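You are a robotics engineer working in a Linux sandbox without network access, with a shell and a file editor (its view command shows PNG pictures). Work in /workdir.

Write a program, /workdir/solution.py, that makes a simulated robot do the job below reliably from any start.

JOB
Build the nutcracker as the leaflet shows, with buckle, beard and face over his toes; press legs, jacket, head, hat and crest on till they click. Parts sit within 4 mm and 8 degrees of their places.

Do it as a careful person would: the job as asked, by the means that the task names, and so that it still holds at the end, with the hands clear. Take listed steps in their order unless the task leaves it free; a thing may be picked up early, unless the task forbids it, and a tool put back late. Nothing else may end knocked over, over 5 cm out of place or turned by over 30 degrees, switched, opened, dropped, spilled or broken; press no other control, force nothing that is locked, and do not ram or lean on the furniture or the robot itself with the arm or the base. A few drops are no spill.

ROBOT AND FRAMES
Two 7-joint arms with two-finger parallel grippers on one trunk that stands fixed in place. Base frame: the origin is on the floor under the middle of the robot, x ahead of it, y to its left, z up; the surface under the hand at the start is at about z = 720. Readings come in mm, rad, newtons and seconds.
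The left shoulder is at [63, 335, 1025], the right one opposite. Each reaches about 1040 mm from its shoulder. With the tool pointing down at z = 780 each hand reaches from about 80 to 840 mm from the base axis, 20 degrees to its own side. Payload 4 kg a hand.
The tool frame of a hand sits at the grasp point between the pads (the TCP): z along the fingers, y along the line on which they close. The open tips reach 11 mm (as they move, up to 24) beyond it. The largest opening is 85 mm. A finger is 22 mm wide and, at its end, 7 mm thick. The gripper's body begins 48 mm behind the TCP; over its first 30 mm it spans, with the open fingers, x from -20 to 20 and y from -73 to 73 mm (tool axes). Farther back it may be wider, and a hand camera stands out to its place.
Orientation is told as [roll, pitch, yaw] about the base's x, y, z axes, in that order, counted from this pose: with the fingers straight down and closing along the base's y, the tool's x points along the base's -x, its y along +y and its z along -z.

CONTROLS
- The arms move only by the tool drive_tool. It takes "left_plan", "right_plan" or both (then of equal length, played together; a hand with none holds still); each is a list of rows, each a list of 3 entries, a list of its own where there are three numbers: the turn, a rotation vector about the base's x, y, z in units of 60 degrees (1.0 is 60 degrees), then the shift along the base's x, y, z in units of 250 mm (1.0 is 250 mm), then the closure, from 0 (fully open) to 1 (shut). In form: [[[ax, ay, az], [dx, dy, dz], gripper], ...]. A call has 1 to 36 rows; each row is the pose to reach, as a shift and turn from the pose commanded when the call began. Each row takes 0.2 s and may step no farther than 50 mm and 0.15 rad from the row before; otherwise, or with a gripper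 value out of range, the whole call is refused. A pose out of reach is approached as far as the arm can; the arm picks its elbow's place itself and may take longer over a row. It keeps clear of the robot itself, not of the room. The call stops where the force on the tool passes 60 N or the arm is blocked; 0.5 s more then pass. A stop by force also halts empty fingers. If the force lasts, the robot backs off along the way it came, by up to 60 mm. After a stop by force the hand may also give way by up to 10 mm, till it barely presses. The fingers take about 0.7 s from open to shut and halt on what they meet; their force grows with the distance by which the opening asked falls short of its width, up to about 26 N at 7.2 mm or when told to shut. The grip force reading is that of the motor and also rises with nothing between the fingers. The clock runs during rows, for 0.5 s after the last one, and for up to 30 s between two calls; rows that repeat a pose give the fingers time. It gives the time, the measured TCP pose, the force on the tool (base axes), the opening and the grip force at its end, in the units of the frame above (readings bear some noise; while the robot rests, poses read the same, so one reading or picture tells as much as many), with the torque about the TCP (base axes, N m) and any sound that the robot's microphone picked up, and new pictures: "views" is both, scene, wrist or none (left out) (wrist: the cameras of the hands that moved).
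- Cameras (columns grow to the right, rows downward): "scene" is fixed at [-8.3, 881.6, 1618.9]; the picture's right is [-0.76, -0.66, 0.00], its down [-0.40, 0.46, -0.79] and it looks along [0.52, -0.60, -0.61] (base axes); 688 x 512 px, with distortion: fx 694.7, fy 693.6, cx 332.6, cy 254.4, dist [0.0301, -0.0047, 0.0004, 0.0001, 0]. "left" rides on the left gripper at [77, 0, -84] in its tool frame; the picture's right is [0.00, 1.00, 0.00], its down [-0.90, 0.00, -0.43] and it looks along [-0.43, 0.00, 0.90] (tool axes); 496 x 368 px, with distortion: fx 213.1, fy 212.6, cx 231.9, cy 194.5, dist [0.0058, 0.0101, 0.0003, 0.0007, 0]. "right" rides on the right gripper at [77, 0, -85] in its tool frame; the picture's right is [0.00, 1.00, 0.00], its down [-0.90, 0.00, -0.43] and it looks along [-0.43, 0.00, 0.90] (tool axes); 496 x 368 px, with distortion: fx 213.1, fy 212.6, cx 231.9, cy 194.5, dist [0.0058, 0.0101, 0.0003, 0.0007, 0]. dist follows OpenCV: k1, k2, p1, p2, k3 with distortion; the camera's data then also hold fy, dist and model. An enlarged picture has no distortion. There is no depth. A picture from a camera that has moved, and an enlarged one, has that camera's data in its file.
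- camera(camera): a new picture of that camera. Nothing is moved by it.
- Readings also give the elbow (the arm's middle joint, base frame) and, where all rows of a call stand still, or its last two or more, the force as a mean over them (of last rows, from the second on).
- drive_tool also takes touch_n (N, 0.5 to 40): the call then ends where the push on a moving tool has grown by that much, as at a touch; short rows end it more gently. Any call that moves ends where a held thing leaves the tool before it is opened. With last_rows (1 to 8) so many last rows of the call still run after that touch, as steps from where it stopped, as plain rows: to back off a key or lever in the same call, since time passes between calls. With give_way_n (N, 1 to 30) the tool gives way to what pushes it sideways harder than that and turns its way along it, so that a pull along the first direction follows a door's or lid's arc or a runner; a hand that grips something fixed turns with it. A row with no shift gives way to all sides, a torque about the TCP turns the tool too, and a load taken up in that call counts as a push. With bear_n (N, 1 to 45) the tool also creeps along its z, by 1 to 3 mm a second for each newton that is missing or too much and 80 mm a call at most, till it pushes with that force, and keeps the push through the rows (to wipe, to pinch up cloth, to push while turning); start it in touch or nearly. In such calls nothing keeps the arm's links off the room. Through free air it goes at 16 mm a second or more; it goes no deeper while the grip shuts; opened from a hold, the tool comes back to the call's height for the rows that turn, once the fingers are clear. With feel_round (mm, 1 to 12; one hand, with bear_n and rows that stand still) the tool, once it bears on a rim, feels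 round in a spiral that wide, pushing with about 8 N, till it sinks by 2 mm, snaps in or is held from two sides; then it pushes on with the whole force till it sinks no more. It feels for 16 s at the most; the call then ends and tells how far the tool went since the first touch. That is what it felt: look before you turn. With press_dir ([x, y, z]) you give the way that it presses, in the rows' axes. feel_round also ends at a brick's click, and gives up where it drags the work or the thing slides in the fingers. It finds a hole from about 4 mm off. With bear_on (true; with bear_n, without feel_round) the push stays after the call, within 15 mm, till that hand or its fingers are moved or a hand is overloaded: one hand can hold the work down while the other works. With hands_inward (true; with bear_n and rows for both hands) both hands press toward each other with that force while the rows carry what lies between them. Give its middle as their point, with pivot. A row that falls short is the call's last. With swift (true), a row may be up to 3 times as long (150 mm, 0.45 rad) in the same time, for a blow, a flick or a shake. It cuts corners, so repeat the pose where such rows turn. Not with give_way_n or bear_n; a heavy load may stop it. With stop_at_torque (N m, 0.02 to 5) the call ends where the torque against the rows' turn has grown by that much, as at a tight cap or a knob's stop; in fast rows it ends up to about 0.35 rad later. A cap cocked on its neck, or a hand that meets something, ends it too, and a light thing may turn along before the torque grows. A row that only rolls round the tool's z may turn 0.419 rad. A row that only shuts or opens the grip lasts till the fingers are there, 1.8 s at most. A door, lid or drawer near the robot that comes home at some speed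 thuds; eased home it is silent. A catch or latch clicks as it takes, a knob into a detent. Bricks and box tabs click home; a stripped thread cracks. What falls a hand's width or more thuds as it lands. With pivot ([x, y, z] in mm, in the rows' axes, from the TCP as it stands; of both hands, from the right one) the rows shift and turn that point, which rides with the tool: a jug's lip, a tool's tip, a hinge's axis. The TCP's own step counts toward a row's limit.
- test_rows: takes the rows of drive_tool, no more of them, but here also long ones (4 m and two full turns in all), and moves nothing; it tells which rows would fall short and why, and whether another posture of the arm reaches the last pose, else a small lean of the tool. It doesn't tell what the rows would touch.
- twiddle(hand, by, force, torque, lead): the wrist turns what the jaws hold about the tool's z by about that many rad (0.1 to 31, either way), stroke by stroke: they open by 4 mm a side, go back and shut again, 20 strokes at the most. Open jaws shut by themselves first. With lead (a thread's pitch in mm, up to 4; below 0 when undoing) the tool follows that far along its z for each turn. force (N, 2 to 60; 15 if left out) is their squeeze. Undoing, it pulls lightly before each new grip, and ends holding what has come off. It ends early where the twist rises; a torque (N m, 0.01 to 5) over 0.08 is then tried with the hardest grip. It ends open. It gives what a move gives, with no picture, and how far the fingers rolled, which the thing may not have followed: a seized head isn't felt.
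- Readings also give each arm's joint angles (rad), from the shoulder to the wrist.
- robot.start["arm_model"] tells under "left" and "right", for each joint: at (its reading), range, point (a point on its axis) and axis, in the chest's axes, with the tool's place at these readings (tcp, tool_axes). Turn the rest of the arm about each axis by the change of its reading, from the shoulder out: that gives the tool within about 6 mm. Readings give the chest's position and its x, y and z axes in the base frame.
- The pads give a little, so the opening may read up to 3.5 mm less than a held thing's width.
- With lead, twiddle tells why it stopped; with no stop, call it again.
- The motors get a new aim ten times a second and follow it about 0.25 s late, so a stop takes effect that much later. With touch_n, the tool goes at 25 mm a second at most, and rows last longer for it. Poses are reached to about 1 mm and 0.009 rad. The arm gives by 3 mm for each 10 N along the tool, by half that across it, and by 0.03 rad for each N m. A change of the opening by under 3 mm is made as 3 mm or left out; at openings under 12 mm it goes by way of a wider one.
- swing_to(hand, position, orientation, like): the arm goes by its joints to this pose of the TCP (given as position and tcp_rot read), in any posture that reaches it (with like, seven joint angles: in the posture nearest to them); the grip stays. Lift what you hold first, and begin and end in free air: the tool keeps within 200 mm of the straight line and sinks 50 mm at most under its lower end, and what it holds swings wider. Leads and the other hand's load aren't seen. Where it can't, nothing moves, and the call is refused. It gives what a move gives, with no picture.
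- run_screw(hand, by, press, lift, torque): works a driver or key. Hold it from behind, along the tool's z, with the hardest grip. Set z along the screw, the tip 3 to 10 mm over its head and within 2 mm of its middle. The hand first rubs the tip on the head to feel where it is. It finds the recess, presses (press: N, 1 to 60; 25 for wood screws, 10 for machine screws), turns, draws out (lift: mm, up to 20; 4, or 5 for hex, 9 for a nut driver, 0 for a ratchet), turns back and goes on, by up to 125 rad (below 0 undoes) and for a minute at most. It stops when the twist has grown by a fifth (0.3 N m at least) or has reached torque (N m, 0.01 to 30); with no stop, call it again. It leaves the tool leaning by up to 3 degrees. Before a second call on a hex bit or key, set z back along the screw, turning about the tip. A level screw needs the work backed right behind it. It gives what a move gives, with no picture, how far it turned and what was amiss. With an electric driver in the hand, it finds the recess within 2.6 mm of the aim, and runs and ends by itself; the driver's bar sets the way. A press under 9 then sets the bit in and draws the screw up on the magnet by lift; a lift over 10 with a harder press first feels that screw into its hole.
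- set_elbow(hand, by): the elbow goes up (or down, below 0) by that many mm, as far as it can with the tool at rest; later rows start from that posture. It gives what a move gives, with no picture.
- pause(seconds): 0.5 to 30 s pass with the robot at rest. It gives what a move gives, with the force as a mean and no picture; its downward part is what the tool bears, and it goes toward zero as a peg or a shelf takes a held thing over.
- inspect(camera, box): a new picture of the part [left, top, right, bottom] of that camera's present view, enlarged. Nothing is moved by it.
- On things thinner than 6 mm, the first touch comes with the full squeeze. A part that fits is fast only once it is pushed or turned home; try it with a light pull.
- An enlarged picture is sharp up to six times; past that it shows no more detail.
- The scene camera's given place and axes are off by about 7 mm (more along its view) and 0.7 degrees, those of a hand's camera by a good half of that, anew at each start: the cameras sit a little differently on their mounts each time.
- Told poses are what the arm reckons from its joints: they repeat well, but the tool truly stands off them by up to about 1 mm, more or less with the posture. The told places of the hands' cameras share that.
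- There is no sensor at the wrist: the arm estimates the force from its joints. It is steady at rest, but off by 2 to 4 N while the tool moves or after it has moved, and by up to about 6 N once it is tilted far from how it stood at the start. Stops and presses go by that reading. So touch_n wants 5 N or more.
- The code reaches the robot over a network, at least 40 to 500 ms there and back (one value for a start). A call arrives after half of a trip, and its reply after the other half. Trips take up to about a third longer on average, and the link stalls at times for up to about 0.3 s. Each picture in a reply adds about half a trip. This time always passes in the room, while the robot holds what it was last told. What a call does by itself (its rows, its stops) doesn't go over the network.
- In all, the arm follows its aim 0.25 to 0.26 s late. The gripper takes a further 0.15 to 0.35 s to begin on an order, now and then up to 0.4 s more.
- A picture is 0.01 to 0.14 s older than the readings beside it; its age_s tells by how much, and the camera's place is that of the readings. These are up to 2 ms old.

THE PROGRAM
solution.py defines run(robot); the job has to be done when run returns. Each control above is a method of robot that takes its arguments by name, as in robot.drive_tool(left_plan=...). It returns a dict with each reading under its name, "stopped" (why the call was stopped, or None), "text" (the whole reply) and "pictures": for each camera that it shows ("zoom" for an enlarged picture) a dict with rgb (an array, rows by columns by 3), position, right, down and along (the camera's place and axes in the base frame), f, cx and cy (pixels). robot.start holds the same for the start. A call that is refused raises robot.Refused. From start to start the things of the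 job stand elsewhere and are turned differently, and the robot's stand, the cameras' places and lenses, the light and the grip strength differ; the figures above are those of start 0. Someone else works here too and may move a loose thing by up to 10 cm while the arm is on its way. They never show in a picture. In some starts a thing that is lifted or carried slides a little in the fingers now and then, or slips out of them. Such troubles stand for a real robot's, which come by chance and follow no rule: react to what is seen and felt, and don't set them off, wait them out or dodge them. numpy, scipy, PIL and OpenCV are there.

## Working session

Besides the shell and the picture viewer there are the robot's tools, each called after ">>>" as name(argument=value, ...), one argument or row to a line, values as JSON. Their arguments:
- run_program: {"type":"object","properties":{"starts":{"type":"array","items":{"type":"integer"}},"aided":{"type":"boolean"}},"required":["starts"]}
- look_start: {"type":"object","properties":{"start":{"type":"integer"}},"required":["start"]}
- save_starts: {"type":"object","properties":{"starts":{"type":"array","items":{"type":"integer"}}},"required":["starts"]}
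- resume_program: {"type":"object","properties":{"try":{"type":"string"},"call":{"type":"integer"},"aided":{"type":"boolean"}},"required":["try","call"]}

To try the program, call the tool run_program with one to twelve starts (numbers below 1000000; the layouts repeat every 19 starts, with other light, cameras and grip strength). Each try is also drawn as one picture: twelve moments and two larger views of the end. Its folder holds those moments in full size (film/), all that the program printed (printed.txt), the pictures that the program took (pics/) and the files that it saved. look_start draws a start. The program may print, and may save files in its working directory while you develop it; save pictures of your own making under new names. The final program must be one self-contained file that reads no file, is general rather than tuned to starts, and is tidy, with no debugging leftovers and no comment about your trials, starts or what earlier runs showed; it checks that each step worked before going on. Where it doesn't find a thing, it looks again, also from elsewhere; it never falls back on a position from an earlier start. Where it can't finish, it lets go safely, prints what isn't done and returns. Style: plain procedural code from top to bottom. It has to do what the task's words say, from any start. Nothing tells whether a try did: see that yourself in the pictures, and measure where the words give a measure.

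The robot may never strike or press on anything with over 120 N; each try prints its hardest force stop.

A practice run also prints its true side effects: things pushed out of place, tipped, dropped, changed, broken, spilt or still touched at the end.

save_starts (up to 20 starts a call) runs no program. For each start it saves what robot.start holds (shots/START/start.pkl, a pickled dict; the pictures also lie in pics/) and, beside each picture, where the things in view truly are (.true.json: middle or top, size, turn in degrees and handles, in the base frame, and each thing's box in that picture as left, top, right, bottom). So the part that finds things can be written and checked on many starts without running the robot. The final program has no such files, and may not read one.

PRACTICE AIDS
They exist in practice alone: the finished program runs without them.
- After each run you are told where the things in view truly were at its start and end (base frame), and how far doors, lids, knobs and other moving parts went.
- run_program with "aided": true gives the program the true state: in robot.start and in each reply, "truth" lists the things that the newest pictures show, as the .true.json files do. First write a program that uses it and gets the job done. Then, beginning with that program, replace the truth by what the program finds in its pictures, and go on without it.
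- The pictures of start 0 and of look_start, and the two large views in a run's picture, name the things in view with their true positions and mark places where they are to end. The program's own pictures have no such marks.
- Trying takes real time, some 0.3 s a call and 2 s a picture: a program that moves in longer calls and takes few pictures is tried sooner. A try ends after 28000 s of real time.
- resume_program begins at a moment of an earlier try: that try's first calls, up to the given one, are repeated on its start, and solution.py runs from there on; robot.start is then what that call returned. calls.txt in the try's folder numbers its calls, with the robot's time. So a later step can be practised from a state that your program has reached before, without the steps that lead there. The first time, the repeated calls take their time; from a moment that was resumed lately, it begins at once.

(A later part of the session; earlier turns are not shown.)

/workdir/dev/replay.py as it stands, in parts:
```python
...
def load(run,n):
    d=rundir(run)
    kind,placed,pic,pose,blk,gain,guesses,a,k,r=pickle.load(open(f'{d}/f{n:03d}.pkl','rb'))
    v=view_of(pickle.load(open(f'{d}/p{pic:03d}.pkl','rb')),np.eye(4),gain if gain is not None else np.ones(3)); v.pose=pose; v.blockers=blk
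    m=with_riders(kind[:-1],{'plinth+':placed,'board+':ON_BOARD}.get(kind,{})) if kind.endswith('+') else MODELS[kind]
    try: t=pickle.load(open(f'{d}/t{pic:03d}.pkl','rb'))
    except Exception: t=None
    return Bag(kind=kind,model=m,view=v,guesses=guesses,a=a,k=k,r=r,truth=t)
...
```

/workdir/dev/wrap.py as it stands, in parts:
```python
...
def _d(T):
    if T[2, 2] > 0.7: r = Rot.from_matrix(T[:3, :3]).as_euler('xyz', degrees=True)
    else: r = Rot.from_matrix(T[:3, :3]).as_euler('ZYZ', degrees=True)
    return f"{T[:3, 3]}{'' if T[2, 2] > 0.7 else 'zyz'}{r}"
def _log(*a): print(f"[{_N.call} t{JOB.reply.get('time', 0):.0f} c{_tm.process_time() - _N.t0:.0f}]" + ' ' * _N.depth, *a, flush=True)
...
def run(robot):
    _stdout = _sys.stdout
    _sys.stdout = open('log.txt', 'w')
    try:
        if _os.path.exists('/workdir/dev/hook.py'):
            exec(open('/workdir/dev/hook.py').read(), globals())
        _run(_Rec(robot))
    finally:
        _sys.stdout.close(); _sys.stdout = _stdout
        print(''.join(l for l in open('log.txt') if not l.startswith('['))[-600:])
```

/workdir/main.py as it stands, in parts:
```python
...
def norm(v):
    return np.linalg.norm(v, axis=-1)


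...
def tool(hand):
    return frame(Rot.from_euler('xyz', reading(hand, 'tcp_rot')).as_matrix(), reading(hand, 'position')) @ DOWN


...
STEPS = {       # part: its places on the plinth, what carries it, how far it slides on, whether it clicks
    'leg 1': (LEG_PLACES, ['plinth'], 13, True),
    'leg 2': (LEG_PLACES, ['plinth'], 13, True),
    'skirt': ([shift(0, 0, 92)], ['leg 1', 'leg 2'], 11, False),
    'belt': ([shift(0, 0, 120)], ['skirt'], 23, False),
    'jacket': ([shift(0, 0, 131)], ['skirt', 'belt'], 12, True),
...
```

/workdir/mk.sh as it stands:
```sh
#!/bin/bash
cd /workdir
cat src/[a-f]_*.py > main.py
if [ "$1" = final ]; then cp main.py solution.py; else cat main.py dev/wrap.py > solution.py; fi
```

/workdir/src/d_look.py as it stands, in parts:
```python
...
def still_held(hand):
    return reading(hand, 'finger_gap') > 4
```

```bash
cd /workdir && cat > dev/hook_drop.py <<'EOF'
_rng = np.random.default_rng(int(abs(robot.start['pictures']['scene']['position'][0] * 1e4 + robot.start['pictures']['left']['rgb'].sum())) % 2**31)
_todo = {name: _rng.uniform(20, 480) for name in STEPS if _rng.random() < 0.55}
_drive = drive
def drive(hand, poses, **options):
    poses = list(poses)
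    if hand.load in _todo and not {'touch_n', 'bear_n'} & set(options) and still_held(hand):
        steps = np.cumsum(norm(np.diff([tool(hand)[:3, 3]] + [p[:3, 3] for p in poses], axis=0)))
        if steps[-1] > _todo[hand.load]:
            i = int(np.searchsorted(steps, _todo.pop(hand.load)))
            if i: _drive(hand, poses[:i], **options)
            _log('DROP', hand.load, _d(tool(hand) @ hand.hold))
            hand.opening = min(85, hand.width + 15); _drive(hand, poses[i:i + 2])
            hand.opening = 0; _drive(hand, [tool(hand)])
            return False
        _todo[hand.load] -= steps[-1]
    return _drive(hand, poses, **options)
EOF
cp dev/hook_drop.py dev/hook.py; cat dev/an.py
```

```text
"""Anomalies of runs."""
import sys,glob,re
for f in sorted(sum((glob.glob(f'/workdir/runs/{int(a):03d}_*/log.txt') for a in sys.argv[1:]),[])):
    out=[]; part='init'
    for l in open(f):
        m=re.search(r'> fit_part (.*)',l)
        if m: part=m.group(1).strip().replace(' ','')
        e=None
        for k,tag in (('put_on blocked','blocked'),('travel False','noroute'),('plan None','noplan'),('> push_down','push'),('holds_steady False','unsteady'),('> search_for','search'),('> start_over','over'),('slipped','slip'),('look_at_load False','noload'),('measure_figure None','nofig'),('look_at_place None','noplace'),('right False','amiss'),('REFUSED','refused'),('test:','test'),('thud','thud'),('. swing','swing'),('as far as','short'),('feel_round','feel')):
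            if k in l: e=tag
        if 'stopped' in l and 'as much as was asked' not in l: e='STOP'
        if "'touch_n': 10" in l and 'stopped' in l: e='bump'
        if e and not (part=='init' and e in('swing','test')):
            e=f'{part}:{e}' if not out or not out[-1][1]==part else e
            out.append((e,part))
    s=[]
    for e,_ in out:
        if s and s[-1].rstrip('+').split(':')[-1]==e: s[-1]+='+'
        else: s.append(e)
    print(f.split('/')[-2],' '.join(s)[:400])
```

>>> run_program(
  starts=[300,301,302,303,304,305,306,307],
  aided=true,
)

```text
start 300: the program crashed; ended at 0 s after 0 calls; force stops 0; side effects: none; picture: runs/037_start300/film.png
truly, at the start (base frame, mm): nutcracker plinth middle [627.0, 18.0, 738.0], turned -117.0 degrees; coat skirt middle [765.0, -437.0, 746.0], turned 30.0 degrees; buckled belt middle [786.0, 368.0, 746.0], turned -106.0 degrees; sleeved arm middle [833.0, 275.0, 795.0], turned -106.0 degrees; sleeved arm middle [851.0, 336.0, 795.0], turned 74.0 degrees; parade staff middle [728.0, 380.0, 810.0], turned -106.0 degrees; booted leg middle [672.0, 292.0, 780.0], turned -106.0 degrees; booted leg middle [729.0, 275.0, 780.0], turned -106.0 degrees; braided jacket middle [586.0, -237.0, 747.0], turned 119.0 degrees; painted head middle [683.0, -338.0, 746.0], turned -18.0 degrees; tall hat middle [634.0, -120.0, 744.0], turned -62.0 degrees; hat crest middle [704.0, -118.0, 729.0], turned -76.0 degrees; nutcracker parts board middle [770.0, 326.0, 775.0], turned -106.0 degrees
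truly, at the end (base frame, mm): nutcracker plinth middle [627.0, 18.0, 738.0], turned -117.0 degrees; coat skirt middle [765.0, -437.0, 746.0], turned 30.0 degrees; buckled belt middle [786.0, 368.0, 746.0], turned -106.0 degrees; sleeved arm middle [833.0, 275.0, 795.0], turned -106.0 degrees; sleeved arm middle [851.0, 336.0, 795.0], turned 74.0 degrees; parade staff middle [728.0, 380.0, 810.0], turned -106.0 degrees; booted leg middle [672.0, 292.0, 780.0], turned -106.0 degrees; booted leg middle [729.0, 275.0, 780.0], turned -106.0 degrees; braided jacket middle [586.0, -237.0, 747.0], turned 119.0 degrees; painted head middle [683.0, -338.0, 746.0], turned -18.0 degrees; tall hat middle [634.0, -120.0, 744.0], turned -62.0 degrees; hat crest middle [704.0, -118.0, 729.0], turned -76.0 degrees; nutcracker parts board middle [770.0, 326.0, 775.0], turned -106.0 degrees

Traceback (most recent call last):
  File "solution.py", line 1924, in run
    exec(open('/workdir/dev/hook.py').read(), globals())
    ~~~~^^^^^^^^^^^^^^^^^^^^^^^^^^^^^^^^^^^^^^^^^^^^^^^^
  File "<string>", line 1, in <module>
NameError: name 'robot' is not defined

start 301: the program crashed; ended at 0 s after 0 calls; force stops 0; side effects: none; picture: runs/037_start301/film.png
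truly, at the start (base frame, mm): nutcracker plinth middle [636.0, 218.0, 738.0], turned -15.0 degrees; coat skirt middle [687.0, 82.0, 746.0], turned -117.0 degrees; buckled belt middle [715.0, 482.0, 746.0], turned -105.0 degrees; sleeved arm middle [764.0, 390.0, 795.0], turned -105.0 degrees; sleeved arm middle [780.0, 451.0, 795.0], turned 75.0 degrees; parade staff middle [657.0, 492.0, 810.0], turned -105.0 degrees; booted leg middle [602.0, 403.0, 780.0], turned -105.0 degrees; booted leg middle [661.0, 387.0, 780.0], turned -105.0 degrees; braided jacket middle [614.0, -361.0, 747.0], turned 96.0 degrees; painted head middle [637.0, -97.0, 746.0], turned -9.0 degrees; tall hat middle [845.0, -217.0, 744.0], turned 76.0 degrees; hat crest middle [694.0, 7.0, 729.0], turned 164.0 degrees; nutcracker parts board middle [700.0, 439.0, 775.0], turned -105.0 degrees
truly, at the end (base frame, mm): nutcracker plinth middle [636.0, 218.0, 738.0], turned -15.0 degrees; coat skirt middle [687.0, 82.0, 746.0], turned -117.0 degrees; buckled belt middle [715.0, 482.0, 746.0], turned -105.0 degrees; sleeved arm middle [764.0, 390.0, 795.0], turned -105.0 degrees; sleeved arm middle [780.0, 451.0, 795.0], turned 75.0 degrees; parade staff middle [657.0, 492.0, 810.0], turned -105.0 degrees; booted leg middle [602.0, 403.0, 780.0], turned -105.0 degrees; booted leg middle [661.0, 387.0, 780.0], turned -105.0 degrees; braided jacket middle [614.0, -361.0, 747.0], turned 96.0 degrees; painted head middle [637.0, -97.0, 746.0], turned -9.0 degrees; tall hat middle [845.0, -217.0, 744.0], turned 76.0 degrees; hat crest middle [694.0, 7.0, 729.0], turned 164.0 degrees; nutcracker parts board middle [700.0, 439.0, 775.0], turned -105.0 degrees

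Traceback (most recent call last):
  File "solution.py", line 1924, in run
    exec(open('/workdir/dev/hook.py').read(), globals())
    ~~~~^^^^^^^^^^^^^^^^^^^^^^^^^^^^^^^^^^^^^^^^^^^^^^^^
  File "<string>", line 1, in <module>
NameError: name 'robot' is not defined

start 302: the program crashed; ended at 0 s after 0 calls; force stops 0; side effects: none; picture: runs/037_start302/film.png
truly, at the start (base frame, mm): nutcracker plinth middle [632.0, 140.0, 738.0], turned -110.0 degrees; coat skirt middle [612.0, -113.0, 746.0], turned 102.0 degrees; buckled belt middle [671.0, 446.0, 746.0], turned -96.0 degrees; sleeved arm middle [734.0, 362.0, 795.0], turned -96.0 degrees; sleeved arm middle [740.0, 425.0, 795.0], turned 84.0 degrees; parade staff middle [612.0, 447.0, 810.0], turned -96.0 degrees; booted leg middle [571.0, 350.0, 780.0], turned -96.0 degrees; booted leg middle [631.0, 344.0, 780.0], turned -96.0 degrees; braided jacket middle [602.0, -208.0, 758.0], turned -107.0 degrees; painted head middle [725.0, -239.0, 746.0], turned 126.0 degrees; tall hat middle [841.0, -242.0, 744.0], turned -165.0 degrees; hat crest middle [799.0, -387.0, 729.0], turned -129.0 degrees; nutcracker parts board middle [662.0, 401.0, 775.0], turned -96.0 degrees
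truly, at the end (base frame, mm): nutcracker plinth middle [632.0, 140.0, 738.0], turned -110.0 degrees; coat skirt middle [612.0, -113.0, 746.0], turned 102.0 degrees; buckled belt middle [671.0, 446.0, 746.0], turned -96.0 degrees; sleeved arm middle [734.0, 362.0, 795.0], turned -96.0 degrees; sleeved arm middle [740.0, 425.0, 795.0], turned 84.0 degrees; parade staff middle [612.0, 447.0, 810.0], turned -96.0 degrees; booted leg middle [571.0, 350.0, 780.0], turned -96.0 degrees; booted leg middle [631.0, 344.0, 780.0], turned -96.0 degrees; braided jacket middle [602.0, -208.0, 758.0], turned -107.0 degrees; painted head middle [725.0, -239.0, 746.0], turned 126.0 degrees; tall hat middle [841.0, -242.0, 744.0], turned -165.0 degrees; hat crest middle [799.0, -387.0, 729.0], turned -129.0 degrees; nutcracker parts board middle [662.0, 401.0, 775.0], turned -96.0 degrees

Traceback (most recent call last):
  File "solution.py", line 1924, in run
    exec(open('/workdir/dev/hook.py').read(), globals())
    ~~~~^^^^^^^^^^^^^^^^^^^^^^^^^^^^^^^^^^^^^^^^^^^^^^^^
  File "<string>", line 1, in <module>
NameError: name 'robot' is not defined

start 303: the program crashed; ended at 0 s after 0 calls; force stops 0; side effects: none; picture: runs/037_start303/film.png
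truly, at the start (base frame, mm): nutcracker plinth middle [652.0, 159.0, 738.0], turned 163.0 degrees; coat skirt middle [620.0, -35.0, 746.0], turned -86.0 degrees; buckled belt middle [761.0, 472.0, 746.0], turned -87.0 degrees; sleeved arm middle [836.0, 399.0, 795.0], turned -87.0 degrees; sleeved arm middle [833.0, 462.0, 795.0], turned 93.0 degrees; parade staff middle [703.0, 463.0, 810.0], turned -87.0 degrees; booted leg middle [678.0, 362.0, 780.0], turned -87.0 degrees; booted leg middle [738.0, 365.0, 780.0], turned -87.0 degrees; braided jacket middle [606.0, -224.0, 747.0], turned 25.0 degrees; painted head middle [692.0, -378.0, 746.0], turned -19.0 degrees; tall hat middle [781.0, -247.0, 744.0], turned -37.0 degrees; hat crest middle [643.0, -142.0, 729.0], turned 25.0 degrees; nutcracker parts board middle [760.0, 426.0, 775.0], turned -87.0 degrees
truly, at the end (base frame, mm): nutcracker plinth middle [652.0, 159.0, 738.0], turned 163.0 degrees; coat skirt middle [620.0, -35.0, 746.0], turned -86.0 degrees; buckled belt middle [761.0, 472.0, 746.0], turned -87.0 degrees; sleeved arm middle [836.0, 399.0, 795.0], turned -87.0 degrees; sleeved arm middle [833.0, 462.0, 795.0], turned 93.0 degrees; parade staff middle [703.0, 463.0, 810.0], turned -87.0 degrees; booted leg middle [678.0, 362.0, 780.0], turned -87.0 degrees; booted leg middle [738.0, 365.0, 780.0], turned -87.0 degrees; braided jacket middle [606.0, -224.0, 747.0], turned 25.0 degrees; painted head middle [692.0, -378.0, 746.0], turned -19.0 degrees; tall hat middle [781.0, -247.0, 744.0], turned -37.0 degrees; hat crest middle [643.0, -142.0, 729.0], turned 25.0 degrees; nutcracker parts board middle [760.0, 426.0, 775.0], turned -87.0 degrees

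Traceback (most recent call last):
  File "solution.py", line 1924, in run
    exec(open('/workdir/dev/hook.py').read(), globals())
    ~~~~^^^^^^^^^^^^^^^^^^^^^^^^^^^^^^^^^^^^^^^^^^^^^^^^
  File "<string>", line 1, in <module>
NameError: name 'robot' is not defined

start 304: the program crashed; ended at 0 s after 0 calls; force stops 0; side effects: none; picture: runs/037_start304/film.png
truly, at the start (base frame, mm): nutcracker plinth middle [642.0, 133.0, 738.0], turned 151.0 degrees; coat skirt middle [625.0, -17.0, 746.0], turned 1.0 degrees; buckled belt middle [693.0, 403.0, 746.0], turned -97.0 degrees; sleeved arm middle [754.0, 318.0, 795.0], turned -97.0 degrees; sleeved arm middle [762.0, 381.0, 795.0], turned 83.0 degrees; parade staff middle [634.0, 405.0, 810.0], turned -97.0 degrees; booted leg middle [592.0, 309.0, 780.0], turned -97.0 degrees; booted leg middle [652.0, 302.0, 780.0], turned -97.0 degrees; braided jacket middle [641.0, -351.0, 747.0], turned 136.0 degrees; painted head middle [761.0, -334.0, 746.0], turned -55.0 degrees; tall hat middle [676.0, -111.0, 744.0], turned 117.0 degrees; hat crest middle [584.0, -220.0, 729.0], turned -123.0 degrees; nutcracker leaflet middle [860.0, -41.0, 853.0], turned -91.0 degrees; nutcracker parts board middle [684.0, 359.0, 775.0], turned -97.0 degrees
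truly, at the end (base frame, mm): nutcracker plinth middle [642.0, 133.0, 738.0], turned 151.0 degrees; coat skirt middle [625.0, -17.0, 746.0], turned 1.0 degrees; buckled belt middle [693.0, 403.0, 746.0], turned -97.0 degrees; sleeved arm middle [754.0, 318.0, 795.0], turned -97.0 degrees; sleeved arm middle [762.0, 381.0, 795.0], turned 83.0 degrees; parade staff middle [634.0, 405.0, 810.0], turned -97.0 degrees; booted leg middle [592.0, 309.0, 780.0], turned -97.0 degrees; booted leg middle [652.0, 302.0, 780.0], turned -97.0 degrees; braided jacket middle [641.0, -351.0, 747.0], turned 136.0 degrees; painted head middle [761.0, -334.0, 746.0], turned -55.0 degrees; tall hat middle [676.0, -111.0, 744.0], turned 117.0 degrees; hat crest middle [584.0, -220.0, 729.0], turned -123.0 degrees; nutcracker leaflet middle [860.0, -41.0, 853.0], turned -91.0 degrees; nutcracker parts board middle [684.0, 359.0, 775.0], turned -97.0 degrees

Traceback (most recent call last):
  File "solution.py", line 1924, in run
    exec(open('/workdir/dev/hook.py').read(), globals())
    ~~~~^^^^^^^^^^^^^^^^^^^^^^^^^^^^^^^^^^^^^^^^^^^^^^^^
  File "<string>", line 1, in <module>
NameError: name 'robot' is not defined

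start 305: the program crashed; ended at 0 s after 0 calls; force stops 0; side effects: none; picture: runs/037_start305/film.png
truly, at the start (base frame, mm): nutcracker plinth middle [658.0, 146.0, 738.0], turned -90.0 degrees; coat skirt middle [694.0, -16.0, 746.0], turned 64.0 degrees; buckled belt middle [664.0, 490.0, 746.0], turned -83.0 degrees; sleeved arm middle [744.0, 423.0, 795.0], turned -83.0 degrees; sleeved arm middle [736.0, 486.0, 795.0], turned 97.0 degrees; parade staff middle [606.0, 478.0, 810.0], turned -83.0 degrees; booted leg middle [588.0, 375.0, 780.0], turned -83.0 degrees; booted leg middle [648.0, 383.0, 780.0], turned -83.0 degrees; braided jacket middle [875.0, -240.0, 747.0], turned -23.0 degrees; painted head middle [595.0, -302.0, 746.0], turned 147.0 degrees; tall hat middle [594.0, -20.0, 744.0], turned 95.0 degrees; hat crest middle [759.0, -179.0, 729.0], turned -132.0 degrees; nutcracker parts board middle [665.0, 445.0, 775.0], turned -83.0 degrees
truly, at the end (base frame, mm): nutcracker plinth middle [658.0, 146.0, 738.0], turned -90.0 degrees; coat skirt middle [694.0, -16.0, 746.0], turned 64.0 degrees; buckled belt middle [664.0, 490.0, 746.0], turned -83.0 degrees; sleeved arm middle [744.0, 423.0, 795.0], turned -83.0 degrees; sleeved arm middle [736.0, 486.0, 795.0], turned 97.0 degrees; parade staff middle [606.0, 478.0, 810.0], turned -83.0 degrees; booted leg middle [588.0, 375.0, 780.0], turned -83.0 degrees; booted leg middle [648.0, 383.0, 780.0], turned -83.0 degrees; braided jacket middle [875.0, -240.0, 747.0], turned -23.0 degrees; painted head middle [595.0, -302.0, 746.0], turned 147.0 degrees; tall hat middle [594.0, -20.0, 744.0], turned 95.0 degrees; hat crest middle [759.0, -179.0, 729.0],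 turned -132.0 degrees; nutcracker parts board middle [665.0, 445.0, 775.0], turned -83.0 degrees

Traceback (most recent call last):
  File "solution.py", line 1924, in run
    exec(open('/workdir/dev/hook.py').read(), globals())
    ~~~~^^^^^^^^^^^^^^^^^^^^^^^^^^^^^^^^^^^^^^^^^^^^^^^^
  File "<string>", line 1, in <module>
NameError: name 'robot' is not defined

start 306: the program crashed; ended at 0 s after 0 calls; force stops 0; side effects: none; picture: runs/037_start306/film.png
truly, at the start (base frame, mm): nutcracker plinth middle [649.0, -31.0, 738.0], turned 141.0 degrees; coat skirt middle [670.0, -231.0, 746.0], turned 24.0 degrees; buckled belt middle [681.0, 320.0, 746.0], turned -70.0 degrees; sleeved arm middle [774.0, 272.0, 795.0], turned -70.0 degrees; sleeved arm middle [752.0, 331.0, 795.0], turned 110.0 degrees; parade staff middle [628.0, 295.0, 810.0], turned -70.0 degrees; booted leg middle [634.0, 191.0, 780.0], turned -70.0 degrees; booted leg middle [690.0, 211.0, 780.0], turned -70.0 degrees; braided jacket middle [791.0, -387.0, 747.0], turned 75.0 degrees; painted head middle [603.0, -345.0, 746.0], turned -59.0 degrees; tall hat middle [687.0, -443.0, 744.0], turned 168.0 degrees; hat crest middle [605.0, -466.0, 729.0], turned -8.0 degrees; nutcracker parts board middle [693.0, 276.0, 775.0], turned -70.0 degrees; nutcracker leaflet middle [850.0, -78.0, 853.0], turned -91.0 degrees
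truly, at the end (base frame, mm): nutcracker plinth middle [649.0, -31.0, 738.0], turned 141.0 degrees; coat skirt middle [670.0, -231.0, 746.0], turned 24.0 degrees; buckled belt middle [681.0, 320.0, 746.0], turned -70.0 degrees; sleeved arm middle [774.0, 272.0, 795.0], turned -70.0 degrees; sleeved arm middle [752.0, 331.0, 795.0], turned 110.0 degrees; parade staff middle [628.0, 295.0, 810.0], turned -70.0 degrees; booted leg middle [634.0, 191.0, 780.0], turned -70.0 degrees; booted leg middle [690.0, 211.0, 780.0], turned -70.0 degrees; braided jacket middle [791.0, -387.0, 747.0], turned 75.0 degrees; painted head middle [603.0, -345.0, 746.0], turned -59.0 degrees; tall hat middle [687.0, -443.0, 744.0], turned 168.0 degrees; hat crest middle [605.0, -466.0, 729.0], turned -8.0 degrees; nutcracker parts board middle [693.0, 276.0, 775.0], turned -70.0 degrees; nutcracker leaflet middle [850.0, -78.0, 853.0], turned -91.0 degrees

Traceback (most recent call last):
  File "solution.py", line 1924, in run
    exec(open('/workdir/dev/hook.py').read(), globals())
    ~~~~^^^^^^^^^^^^^^^^^^^^^^^^^^^^^^^^^^^^^^^^^^^^^^^^
  File "<string>", line 1, in <module>
NameError: name 'robot' is not defined

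start 307: the program crashed; ended at 0 s after 0 calls; force stops 0; side effects: none; picture: runs/037_start307/film.png
truly, at the start (base frame, mm): nutcracker plinth middle [640.0, 36.0, 738.0], turned 61.0 degrees; coat skirt middle [643.0, -105.0, 746.0], turned 15.0 degrees; buckled belt middle [733.0, 363.0, 746.0], turned -96.0 degrees; sleeved arm middle [796.0, 279.0, 795.0], turned -96.0 degrees; sleeved arm middle [803.0, 342.0, 795.0], turned 84.0 degrees; parade staff middle [674.0, 364.0, 810.0], turned -96.0 degrees; booted leg middle [634.0, 268.0, 780.0], turned -96.0 degrees; booted leg middle [693.0, 261.0, 780.0], turned -96.0 degrees; braided jacket middle [577.0, -205.0, 758.0], turned -90.0 degrees; painted head middle [669.0, -366.0, 746.0], turned -129.0 degrees; tall hat middle [778.0, -337.0, 744.0], turned -108.0 degrees; hat crest middle [608.0, -292.0, 729.0], turned -170.0 degrees; nutcracker leaflet middle [833.0, -38.0, 853.0], turned -91.0 degrees; nutcracker parts board middle [725.0, 318.0, 775.0], turned -96.0 degrees
truly, at the end (base frame, mm): nutcracker plinth middle [640.0, 36.0, 738.0], turned 61.0 degrees; coat skirt middle [643.0, -105.0, 746.0], turned 15.0 degrees; buckled belt middle [733.0, 363.0, 746.0], turned -96.0 degrees; sleeved arm middle [796.0, 279.0, 795.0], turned -96.0 degrees; sleeved arm middle [803.0, 342.0, 795.0], turned 84.0 degrees; parade staff middle [674.0, 364.0, 810.0], turned -96.0 degrees; booted leg middle [634.0, 268.0, 780.0], turned -96.0 degrees; booted leg middle [693.0, 261.0, 780.0], turned -96.0 degrees; braided jacket middle [577.0, -205.0, 758.0], turned -90.0 degrees; painted head middle [669.0, -366.0, 746.0], turned -129.0 degrees; tall hat middle [778.0, -337.0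, 744.0], turned -108.0 degrees; hat crest middle [608.0, -292.0, 729.0], turned -170.0 degrees; nutcracker leaflet middle [833.0, -38.0, 853.0], turned -91.0 degrees; nutcracker parts board middle [725.0, 318.0, 775.0], turned -96.0 degrees

Traceback (most recent call last):
  File "solution.py", line 1924, in run
    exec(open('/workdir/dev/hook.py').read(), globals())
    ~~~~^^^^^^^^^^^^^^^^^^^^^^^^^^^^^^^^^^^^^^^^^^^^^^^^
  File "<string>", line 1, in <module>
NameError: name 'robot' is not defined
```

```bash
cd /workdir && sed -i "s/^_rng = .*/_rng = np.random.default_rng(int(_N.robot.start['pictures']['left']['rgb'].sum()))/" dev/hook_drop.py && sed -i "s/^    _stdout = _sys.stdout$/    _stdout = _sys.stdout; _N.robot = robot/" dev/wrap.py && cp dev/hook_drop.py dev/hook.py && ./mk.sh && python3 - <<'EOF'
import pickle,runpy
g=runpy.run_path('/workdir/solution.py')
import glob
st=pickle.load(open(glob.glob('/workdir/shots/*/start.pkl')[0],'rb'))
g['_N'].robot=g['Bag'](start=st)
exec(open('/workdir/dev/hook.py').read(),g); print(g['_todo'])
EOF
```

```text
{'leg 1': 111.7467187133559, 'leg 2': 175.84014676763474, 'jacket': 402.19644343952154, 'arm 2': 363.6352864451062, 'head': 207.91189586249016}
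```

>>> run_program(
  starts=[300,301,302,303,304,305,306,307],
  aided=true,
)

```text
start 300: the program ran to its end; ended at 439 s after 290 calls; force stops 0; side effects: nc jacket on the floor; picture: runs/038_start300/film.png
truly, at the start (base frame, mm): nutcracker plinth middle [627.0, 18.0, 738.0], turned -117.0 degrees; coat skirt middle [765.0, -437.0, 746.0], turned 30.0 degrees; buckled belt middle [786.0, 368.0, 746.0], turned -106.0 degrees; sleeved arm middle [833.0, 275.0, 795.0], turned -106.0 degrees; sleeved arm middle [851.0, 336.0, 795.0], turned 74.0 degrees; parade staff middle [728.0, 380.0, 810.0], turned -106.0 degrees; booted leg middle [672.0, 292.0, 780.0], turned -106.0 degrees; booted leg middle [729.0, 275.0, 780.0], turned -106.0 degrees; braided jacket middle [586.0, -237.0, 747.0], turned 119.0 degrees; painted head middle [683.0, -338.0, 746.0], turned -18.0 degrees; tall hat middle [634.0, -120.0, 744.0], turned -62.0 degrees; hat crest middle [704.0, -118.0, 729.0], turned -76.0 degrees; nutcracker parts board middle [770.0, 326.0, 775.0], turned -106.0 degrees
truly, at the end (base frame, mm): nutcracker plinth middle [599.0, 36.0, 738.0], turned -100.0 degrees; coat skirt middle [599.0, 36.0, 838.0], turned 80.0 degrees; buckled belt middle [598.0, 36.0, 846.0], turned -100.0 degrees; sleeved arm middle [833.0, 275.0, 795.0], turned -106.0 degrees; sleeved arm middle [851.0, 336.0, 795.0], turned 74.0 degrees; parade staff middle [728.0, 380.0, 810.0], turned -106.0 degrees; booted leg middle [596.0, 21.0, 784.0], turned -175.0 degrees; booted leg middle [601.0, 50.0, 784.0], turned -120.0 degrees; braided jacket middle [-74.0, -447.0, 38.0], turned -68.0 degrees; painted head middle [683.0, -338.0, 746.0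], turned -18.0 degrees; tall hat middle [634.0, -120.0, 744.0], turned -62.0 degrees; hat crest middle [704.0, -118.0, 729.0], turned -76.0 degrees
The belt slipped out of the left hand.
The jacket slipped out of the right hand.
Stopped: the jacket is nowhere to be seen. Not done: jacket, arm 1, arm 2, head, hat, crest, staff.

start 301: the program ran to its end; ended at 846 s after 523 calls; force stops 0; side effects: none; picture: runs/038_start301/film.png
truly, at the start (base frame, mm): nutcracker plinth middle [636.0, 218.0, 738.0], turned -15.0 degrees; coat skirt middle [687.0, 82.0, 746.0], turned -117.0 degrees; buckled belt middle [715.0, 482.0, 746.0], turned -105.0 degrees; sleeved arm middle [764.0, 390.0, 795.0], turned -105.0 degrees; sleeved arm middle [780.0, 451.0, 795.0], turned 75.0 degrees; parade staff middle [657.0, 492.0, 810.0], turned -105.0 degrees; booted leg middle [602.0, 403.0, 780.0], turned -105.0 degrees; booted leg middle [661.0, 387.0, 780.0], turned -105.0 degrees; braided jacket middle [614.0, -361.0, 747.0], turned 96.0 degrees; painted head middle [637.0, -97.0, 746.0], turned -9.0 degrees; tall hat middle [845.0, -217.0, 744.0], turned 76.0 degrees; hat crest middle [694.0, 7.0, 729.0], turned 164.0 degrees; nutcracker parts board middle [700.0, 439.0, 775.0], turned -105.0 degrees
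truly, at the end (base frame, mm): nutcracker plinth middle [636.0, 218.0, 738.0], turned -15.0 degrees; coat skirt middle [636.0, 218.0, 838.0], turned -14.0 degrees; buckled belt middle [636.0, 216.0, 846.0], turned -14.0 degrees; sleeved arm middle [605.0, 225.0, 874.0], turned 166.0 degrees; sleeved arm middle [667.0, 210.0, 874.0], turned -14.0 degrees; parade staff middle [584.0, 203.0, 812.0], turned 14.0 degrees; booted leg middle [650.0, 214.0, 784.0], turned 13.0 degrees; booted leg middle [622.0, 222.0, 784.0], turned -11.0 degrees; braided jacket middle [637.0, 222.0, 890.0], turned -14.0 degrees; painted head middle [636.0, 214.0, 944.0], turned -11.0 degrees; tall hat middle [636.0, 218.0, 984.0], turned 114.0 degrees; hat crest middle [637.0, 219.0, 1014.0], turned -144.0 degrees; nutcracker parts board middle [700.0, 439.0, 775.0], turned -105.0 degrees
solution.py:1872: UserWarning: Gimbal lock detected. Setting third angle to zero since it is not possible to uniquely determine all angles.
  if show is not None: _log('=', name, show(r, *a, **k))
The leg 1 slipped out of the left hand.
The belt slipped out of the left hand.
The arm 2 slipped out of the left hand.
The head slipped out of the left hand.
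The nutcracker is built.

start 302: the program ran to its end; ended at 304 s after 201 calls; force stops 0; side effects: nc leg1 on the floor; picture: runs/038_start302/film.png
truly, at the start (base frame, mm): nutcracker plinth middle [632.0, 140.0, 738.0], turned -110.0 degrees; coat skirt middle [612.0, -113.0, 746.0], turned 102.0 degrees; buckled belt middle [671.0, 446.0, 746.0], turned -96.0 degrees; sleeved arm middle [734.0, 362.0, 795.0], turned -96.0 degrees; sleeved arm middle [740.0, 425.0, 795.0], turned 84.0 degrees; parade staff middle [612.0, 447.0, 810.0], turned -96.0 degrees; booted leg middle [571.0, 350.0, 780.0], turned -96.0 degrees; booted leg middle [631.0, 344.0, 780.0], turned -96.0 degrees; braided jacket middle [602.0, -208.0, 758.0], turned -107.0 degrees; painted head middle [725.0, -239.0, 746.0], turned 126.0 degrees; tall hat middle [841.0, -242.0, 744.0], turned -165.0 degrees; hat crest middle [799.0, -387.0, 729.0], turned -129.0 degrees; nutcracker parts board middle [662.0, 401.0, 775.0], turned -96.0 degrees
truly, at the end (base frame, mm): nutcracker plinth middle [671.0, -11.0, 738.0], turned -84.0 degrees; coat skirt middle [612.0, -113.0, 746.0], turned 102.0 degrees; buckled belt middle [671.0, 446.0, 746.0], turned -96.0 degrees; sleeved arm middle [734.0, 362.0, 795.0], turned -96.0 degrees; sleeved arm middle [740.0, 425.0, 795.0], turned 84.0 degrees; parade staff middle [609.0, 444.0, 811.0], turned -96.0 degrees; booted leg middle [673.0, -25.0, 784.0], turned -73.0 degrees; booted leg middle [223.0, 227.0, 13.0], turned -111.0 degrees; braided jacket middle [602.0, -208.0, 758.0], turned -107.0 degrees; painted head middle [725.0, -239.0, 746.0], turned 126.0 degrees; tall hat middle [841.0, -242.0, 744.0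], turned -165.0 degrees; hat crest middle [799.0, -387.0, 729.0], turned -129.0 degrees; nutcracker parts board middle [662.0, 401.0, 775.0], turned -96.0 degrees
The leg 1 slipped out of the left hand.
The leg 2 slipped out of the left hand.
Stopped: the plinth is nowhere to be seen. Not done: leg 2, skirt, belt, jacket, arm 1, arm 2, head, hat, crest, staff.

start 303: the program ran to its end; ended at 308 s after 218 calls; force stops 0; side effects: nc skirt is still touched; picture: runs/038_start303/film.png
truly, at the start (base frame, mm): nutcracker plinth middle [652.0, 159.0, 738.0], turned 163.0 degrees; coat skirt middle [620.0, -35.0, 746.0], turned -86.0 degrees; buckled belt middle [761.0, 472.0, 746.0], turned -87.0 degrees; sleeved arm middle [836.0, 399.0, 795.0], turned -87.0 degrees; sleeved arm middle [833.0, 462.0, 795.0], turned 93.0 degrees; parade staff middle [703.0, 463.0, 810.0], turned -87.0 degrees; booted leg middle [678.0, 362.0, 780.0], turned -87.0 degrees; booted leg middle [738.0, 365.0, 780.0], turned -87.0 degrees; braided jacket middle [606.0, -224.0, 747.0], turned 25.0 degrees; painted head middle [692.0, -378.0, 746.0], turned -19.0 degrees; tall hat middle [781.0, -247.0, 744.0], turned -37.0 degrees; hat crest middle [643.0, -142.0, 729.0], turned 25.0 degrees; nutcracker parts board middle [760.0, 426.0, 775.0], turned -87.0 degrees
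truly, at the end (base frame, mm): nutcracker plinth middle [652.0, 159.0, 738.0], turned 163.0 degrees; coat skirt middle [451.0, -600.0, 979.0], turned -178.0 degrees; buckled belt middle [761.0, 472.0, 746.0], turned -87.0 degrees; sleeved arm middle [836.0, 399.0, 795.0], turned -87.0 degrees; sleeved arm middle [833.0, 462.0, 795.0], turned 93.0 degrees; parade staff middle [703.0, 463.0, 810.0], turned -87.0 degrees; booted leg middle [638.0, 163.0, 784.0], turned 53.0 degrees; booted leg middle [666.0, 154.0, 784.0], turned 176.0 degrees; braided jacket middle [606.0, -224.0, 747.0], turned 25.0 degrees; painted head middle [692.0, -378.0, 746.0], turned -19.0 degrees; tall hat middle [781.0, -247.0, 744.0], turned -37.0 degrees; hat crest middle [643.0, -142.0, 729.0], turned 25.0 degrees
The leg 1 slipped out of the left hand.
The leg 2 slipped out of the left hand.
The skirt slipped out of the left hand.
The skirt slipped out of the left hand.
Stopped: no grip takes the skirt to its place. Not done: skirt, belt, jacket, arm 1, arm 2, head, hat, crest, staff.
There is no safe place to leave the skirt.

start 304: the program ran to its end; ended at 490 s after 252 calls; force stops 0; side effects: none; picture: runs/038_start304/film.png
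truly, at the start (base frame, mm): nutcracker plinth middle [642.0, 133.0, 738.0], turned 151.0 degrees; coat skirt middle [625.0, -17.0, 746.0], turned 1.0 degrees; buckled belt middle [693.0, 403.0, 746.0], turned -97.0 degrees; sleeved arm middle [754.0, 318.0, 795.0], turned -97.0 degrees; sleeved arm middle [762.0, 381.0, 795.0], turned 83.0 degrees; parade staff middle [634.0, 405.0, 810.0], turned -97.0 degrees; booted leg middle [592.0, 309.0, 780.0], turned -97.0 degrees; booted leg middle [652.0, 302.0, 780.0], turned -97.0 degrees; braided jacket middle [641.0, -351.0, 747.0], turned 136.0 degrees; painted head middle [761.0, -334.0, 746.0], turned -55.0 degrees; tall hat middle [676.0, -111.0, 744.0], turned 117.0 degrees; hat crest middle [584.0, -220.0, 729.0], turned -123.0 degrees; nutcracker leaflet middle [860.0, -41.0, 853.0], turned -91.0 degrees; nutcracker parts board middle [684.0, 359.0, 775.0], turned -97.0 degrees
truly, at the end (base frame, mm): nutcracker plinth middle [642.0, 133.0, 738.0], turned 151.0 degrees; coat skirt middle [642.0, 133.0, 838.0], turned 151.0 degrees; buckled belt middle [642.0, 134.0, 846.0], turned 151.0 degrees; sleeved arm middle [698.0, 174.0, 730.0], turned 69.0 degrees; sleeved arm middle [762.0, 381.0, 795.0], turned 83.0 degrees; parade staff middle [634.0, 405.0, 810.0], turned -97.0 degrees; booted leg middle [629.0, 140.0, 784.0], turned 165.0 degrees; booted leg middle [655.0, 126.0, 784.0], turned -30.0 degrees; braided jacket middle [639.0, 129.0, 890.0], turned 150.0 degrees; painted head middle [761.0, -334.0, 746.0], turned -55.0 degrees; tall hat middle [676.0, -111.0, 744.0], turned 117.0 degrees; hat crest middle [584.0, -220.0, 729.0], turned -123.0 degrees; nutcracker parts board middle [684.0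, 359.0, 775.0], turned -97.0 degrees
The jacket slipped out of the right hand.
The arm 1 slipped out of the left hand.
Stopped: no grip takes the arm 1 to its place. Not done: arm 1, arm 2, head, hat, crest, staff.

start 305: the program ran to its end; ended at 1413 s after 761 calls; force stops 0; side effects: nc head is still touched; picture: runs/038_start305/film.png
truly, at the start (base frame, mm): nutcracker plinth middle [658.0, 146.0, 738.0], turned -90.0 degrees; coat skirt middle [694.0, -16.0, 746.0], turned 64.0 degrees; buckled belt middle [664.0, 490.0, 746.0], turned -83.0 degrees; sleeved arm middle [744.0, 423.0, 795.0], turned -83.0 degrees; sleeved arm middle [736.0, 486.0, 795.0], turned 97.0 degrees; parade staff middle [606.0, 478.0, 810.0], turned -83.0 degrees; booted leg middle [588.0, 375.0, 780.0], turned -83.0 degrees; booted leg middle [648.0, 383.0, 780.0], turned -83.0 degrees; braided jacket middle [875.0, -240.0, 747.0], turned -23.0 degrees; painted head middle [595.0, -302.0, 746.0], turned 147.0 degrees; tall hat middle [594.0, -20.0, 744.0], turned 95.0 degrees; hat crest middle [759.0, -179.0, 729.0], turned -132.0 degrees; nutcracker parts board middle [665.0, 445.0, 775.0], turned -83.0 degrees
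truly, at the end (base frame, mm): nutcracker plinth middle [658.0, 148.0, 738.0], turned -89.0 degrees; coat skirt middle [658.0, 148.0, 838.0], turned 93.0 degrees; buckled belt middle [656.0, 148.0, 846.0], turned -87.0 degrees; sleeved arm middle [659.0, 116.0, 874.0], turned -87.0 degrees; sleeved arm middle [656.0, 179.0, 874.0], turned 93.0 degrees; parade staff middle [605.0, 478.0, 810.0], turned -83.0 degrees; booted leg middle [658.0, 134.0, 784.0], turned -123.0 degrees; booted leg middle [657.0, 163.0, 784.0], turned -180.0 degrees; braided jacket middle [662.0, 148.0, 890.0], turned -87.0 degrees; painted head middle [433.0, 597.0, 991.0], turned 93.0 degrees; tall hat middle [584.0, -25.0, 744.0], turned 99.0 degrees; hat crest middle [781.0, -184.0, 729.0], turned -37.0 degrees; nutcracker parts board middle [665.0, 444.0, 775.0], turned -83.0 degrees
solution.py:1872: UserWarning: Gimbal lock detected. Setting third angle to zero since it is not possible to uniquely determine all angles.
  if show is not None: _log('=', name, show(r, *a, **k))
, ..., 0. , 0.1, 1. ],
        ...,
        [0. , 0. , 0. , ..., 0. , 0. , 1. ],
        [0. , 0. , 0. , ..., 0. , 0. , 1. ],
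        [0. , 0. , 0. , ..., 0. , 0. , 1. ]]], shape=(368, 496, 8), dtype=float32), blockers=[], gain=array([1. , 1. , 0.9])), mount=array([[  0. ,  -0.9,  -0.4,  77.5],
       [  1. ,   0. ,  -0. ,  -0.4],
       [  0. ,  -0.4,   0.9, -83.7],
       [  0. ,   0. ,   0. ,   1. ]]), width=22.0, idle_force=np.float64(0.1))
The head slipped out of the left hand.
Stopped: the head would not go on. Not done: head, hat, crest, staff.
There is no safe place to leave the head.

start 306: the program ran to its end; ended at 395 s after 251 calls; force stops 0; side effects: none; picture: runs/038_start306/film.png
truly, at the start (base frame, mm): nutcracker plinth middle [649.0, -31.0, 738.0], turned 141.0 degrees; coat skirt middle [670.0, -231.0, 746.0], turned 24.0 degrees; buckled belt middle [681.0, 320.0, 746.0], turned -70.0 degrees; sleeved arm middle [774.0, 272.0, 795.0], turned -70.0 degrees; sleeved arm middle [752.0, 331.0, 795.0], turned 110.0 degrees; parade staff middle [628.0, 295.0, 810.0], turned -70.0 degrees; booted leg middle [634.0, 191.0, 780.0], turned -70.0 degrees; booted leg middle [690.0, 211.0, 780.0], turned -70.0 degrees; braided jacket middle [791.0, -387.0, 747.0], turned 75.0 degrees; painted head middle [603.0, -345.0, 746.0], turned -59.0 degrees; tall hat middle [687.0, -443.0, 744.0], turned 168.0 degrees; hat crest middle [605.0, -466.0, 729.0], turned -8.0 degrees; nutcracker parts board middle [693.0, 276.0, 775.0], turned -70.0 degrees; nutcracker leaflet middle [850.0, -78.0, 853.0], turned -91.0 degrees
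truly, at the end (base frame, mm): nutcracker plinth middle [649.0, -31.0, 738.0], turned 141.0 degrees; coat skirt middle [649.0, -31.0, 849.0], turned -130.0 degrees; buckled belt middle [681.0, 320.0, 746.0], turned -70.0 degrees; sleeved arm middle [774.0, 272.0, 795.0], turned -70.0 degrees; sleeved arm middle [752.0, 331.0, 795.0], turned 110.0 degrees; parade staff middle [627.0, 295.0, 810.0], turned -70.0 degrees; booted leg middle [638.0, -22.0, 784.0], turned -115.0 degrees; booted leg middle [660.0, -40.0, 784.0], turned -70.0 degrees; braided jacket middle [791.0, -387.0, 747.0], turned 75.0 degrees; painted head middle [603.0, -345.0, 746.0], turned -59.0 degrees; tall hat middle [687.0, -443.0, 744.0], turned 168.0 degrees; hat crest middle [605.0, -466.0, 729.0], turned -8.0 degrees
The skirt slipped out of the right hand.
The skirt slipped out of the right hand.
Stopped: the skirt is nowhere to be seen. Not done: skirt, belt, jacket, arm 1, arm 2, head, hat, crest, staff.

start 307: the program ran to its end; ended at 168 s after 122 calls; force stops 0; side effects: none; picture: runs/038_start307/film.png
truly, at the start (base frame, mm): nutcracker plinth middle [640.0, 36.0, 738.0], turned 61.0 degrees; coat skirt middle [643.0, -105.0, 746.0], turned 15.0 degrees; buckled belt middle [733.0, 363.0, 746.0], turned -96.0 degrees; sleeved arm middle [796.0, 279.0, 795.0], turned -96.0 degrees; sleeved arm middle [803.0, 342.0, 795.0], turned 84.0 degrees; parade staff middle [674.0, 364.0, 810.0], turned -96.0 degrees; booted leg middle [634.0, 268.0, 780.0], turned -96.0 degrees; booted leg middle [693.0, 261.0, 780.0], turned -96.0 degrees; braided jacket middle [577.0, -205.0, 758.0], turned -90.0 degrees; painted head middle [669.0, -366.0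, 746.0], turned -129.0 degrees; tall hat middle [778.0, -337.0, 744.0], turned -108.0 degrees; hat crest middle [608.0, -292.0, 729.0], turned -170.0 degrees; nutcracker leaflet middle [833.0, -38.0, 853.0], turned -91.0 degrees; nutcracker parts board middle [725.0, 318.0, 775.0], turned -96.0 degrees
truly, at the end (base frame, mm): nutcracker plinth middle [640.0, 36.0, 738.0], turned 61.0 degrees; coat skirt middle [643.0, -105.0, 746.0], turned 15.0 degrees; buckled belt middle [733.0, 363.0, 746.0], turned -96.0 degrees; sleeved arm middle [796.0, 279.0, 795.0], turned -96.0 degrees; sleeved arm middle [803.0, 342.0, 795.0], turned 84.0 degrees; parade staff middle [674.0, 364.0, 810.0], turned -96.0 degrees; booted leg middle [647.0, 48.0, 784.0], turned 165.0 degrees; booted leg middle [725.0, 57.0, 733.0], turned 2.0 degrees; braided jacket middle [577.0, -205.0, 758.0], turned -90.0 degrees; painted head middle [669.0, -366.0, 746.0], turned -129.0 degrees; tall hat middle [778.0, -337.0, 744.0], turned -108.0 degrees; hat crest middle [608.0, -292.0, 729.0], turned -170.0 degrees
The leg 2 slipped out of the left hand.
Stopped: no grip takes the leg 2 to its place. Not done: leg 2, skirt, belt, jacket, arm 1, arm 2, head, hat, crest, staff.
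```

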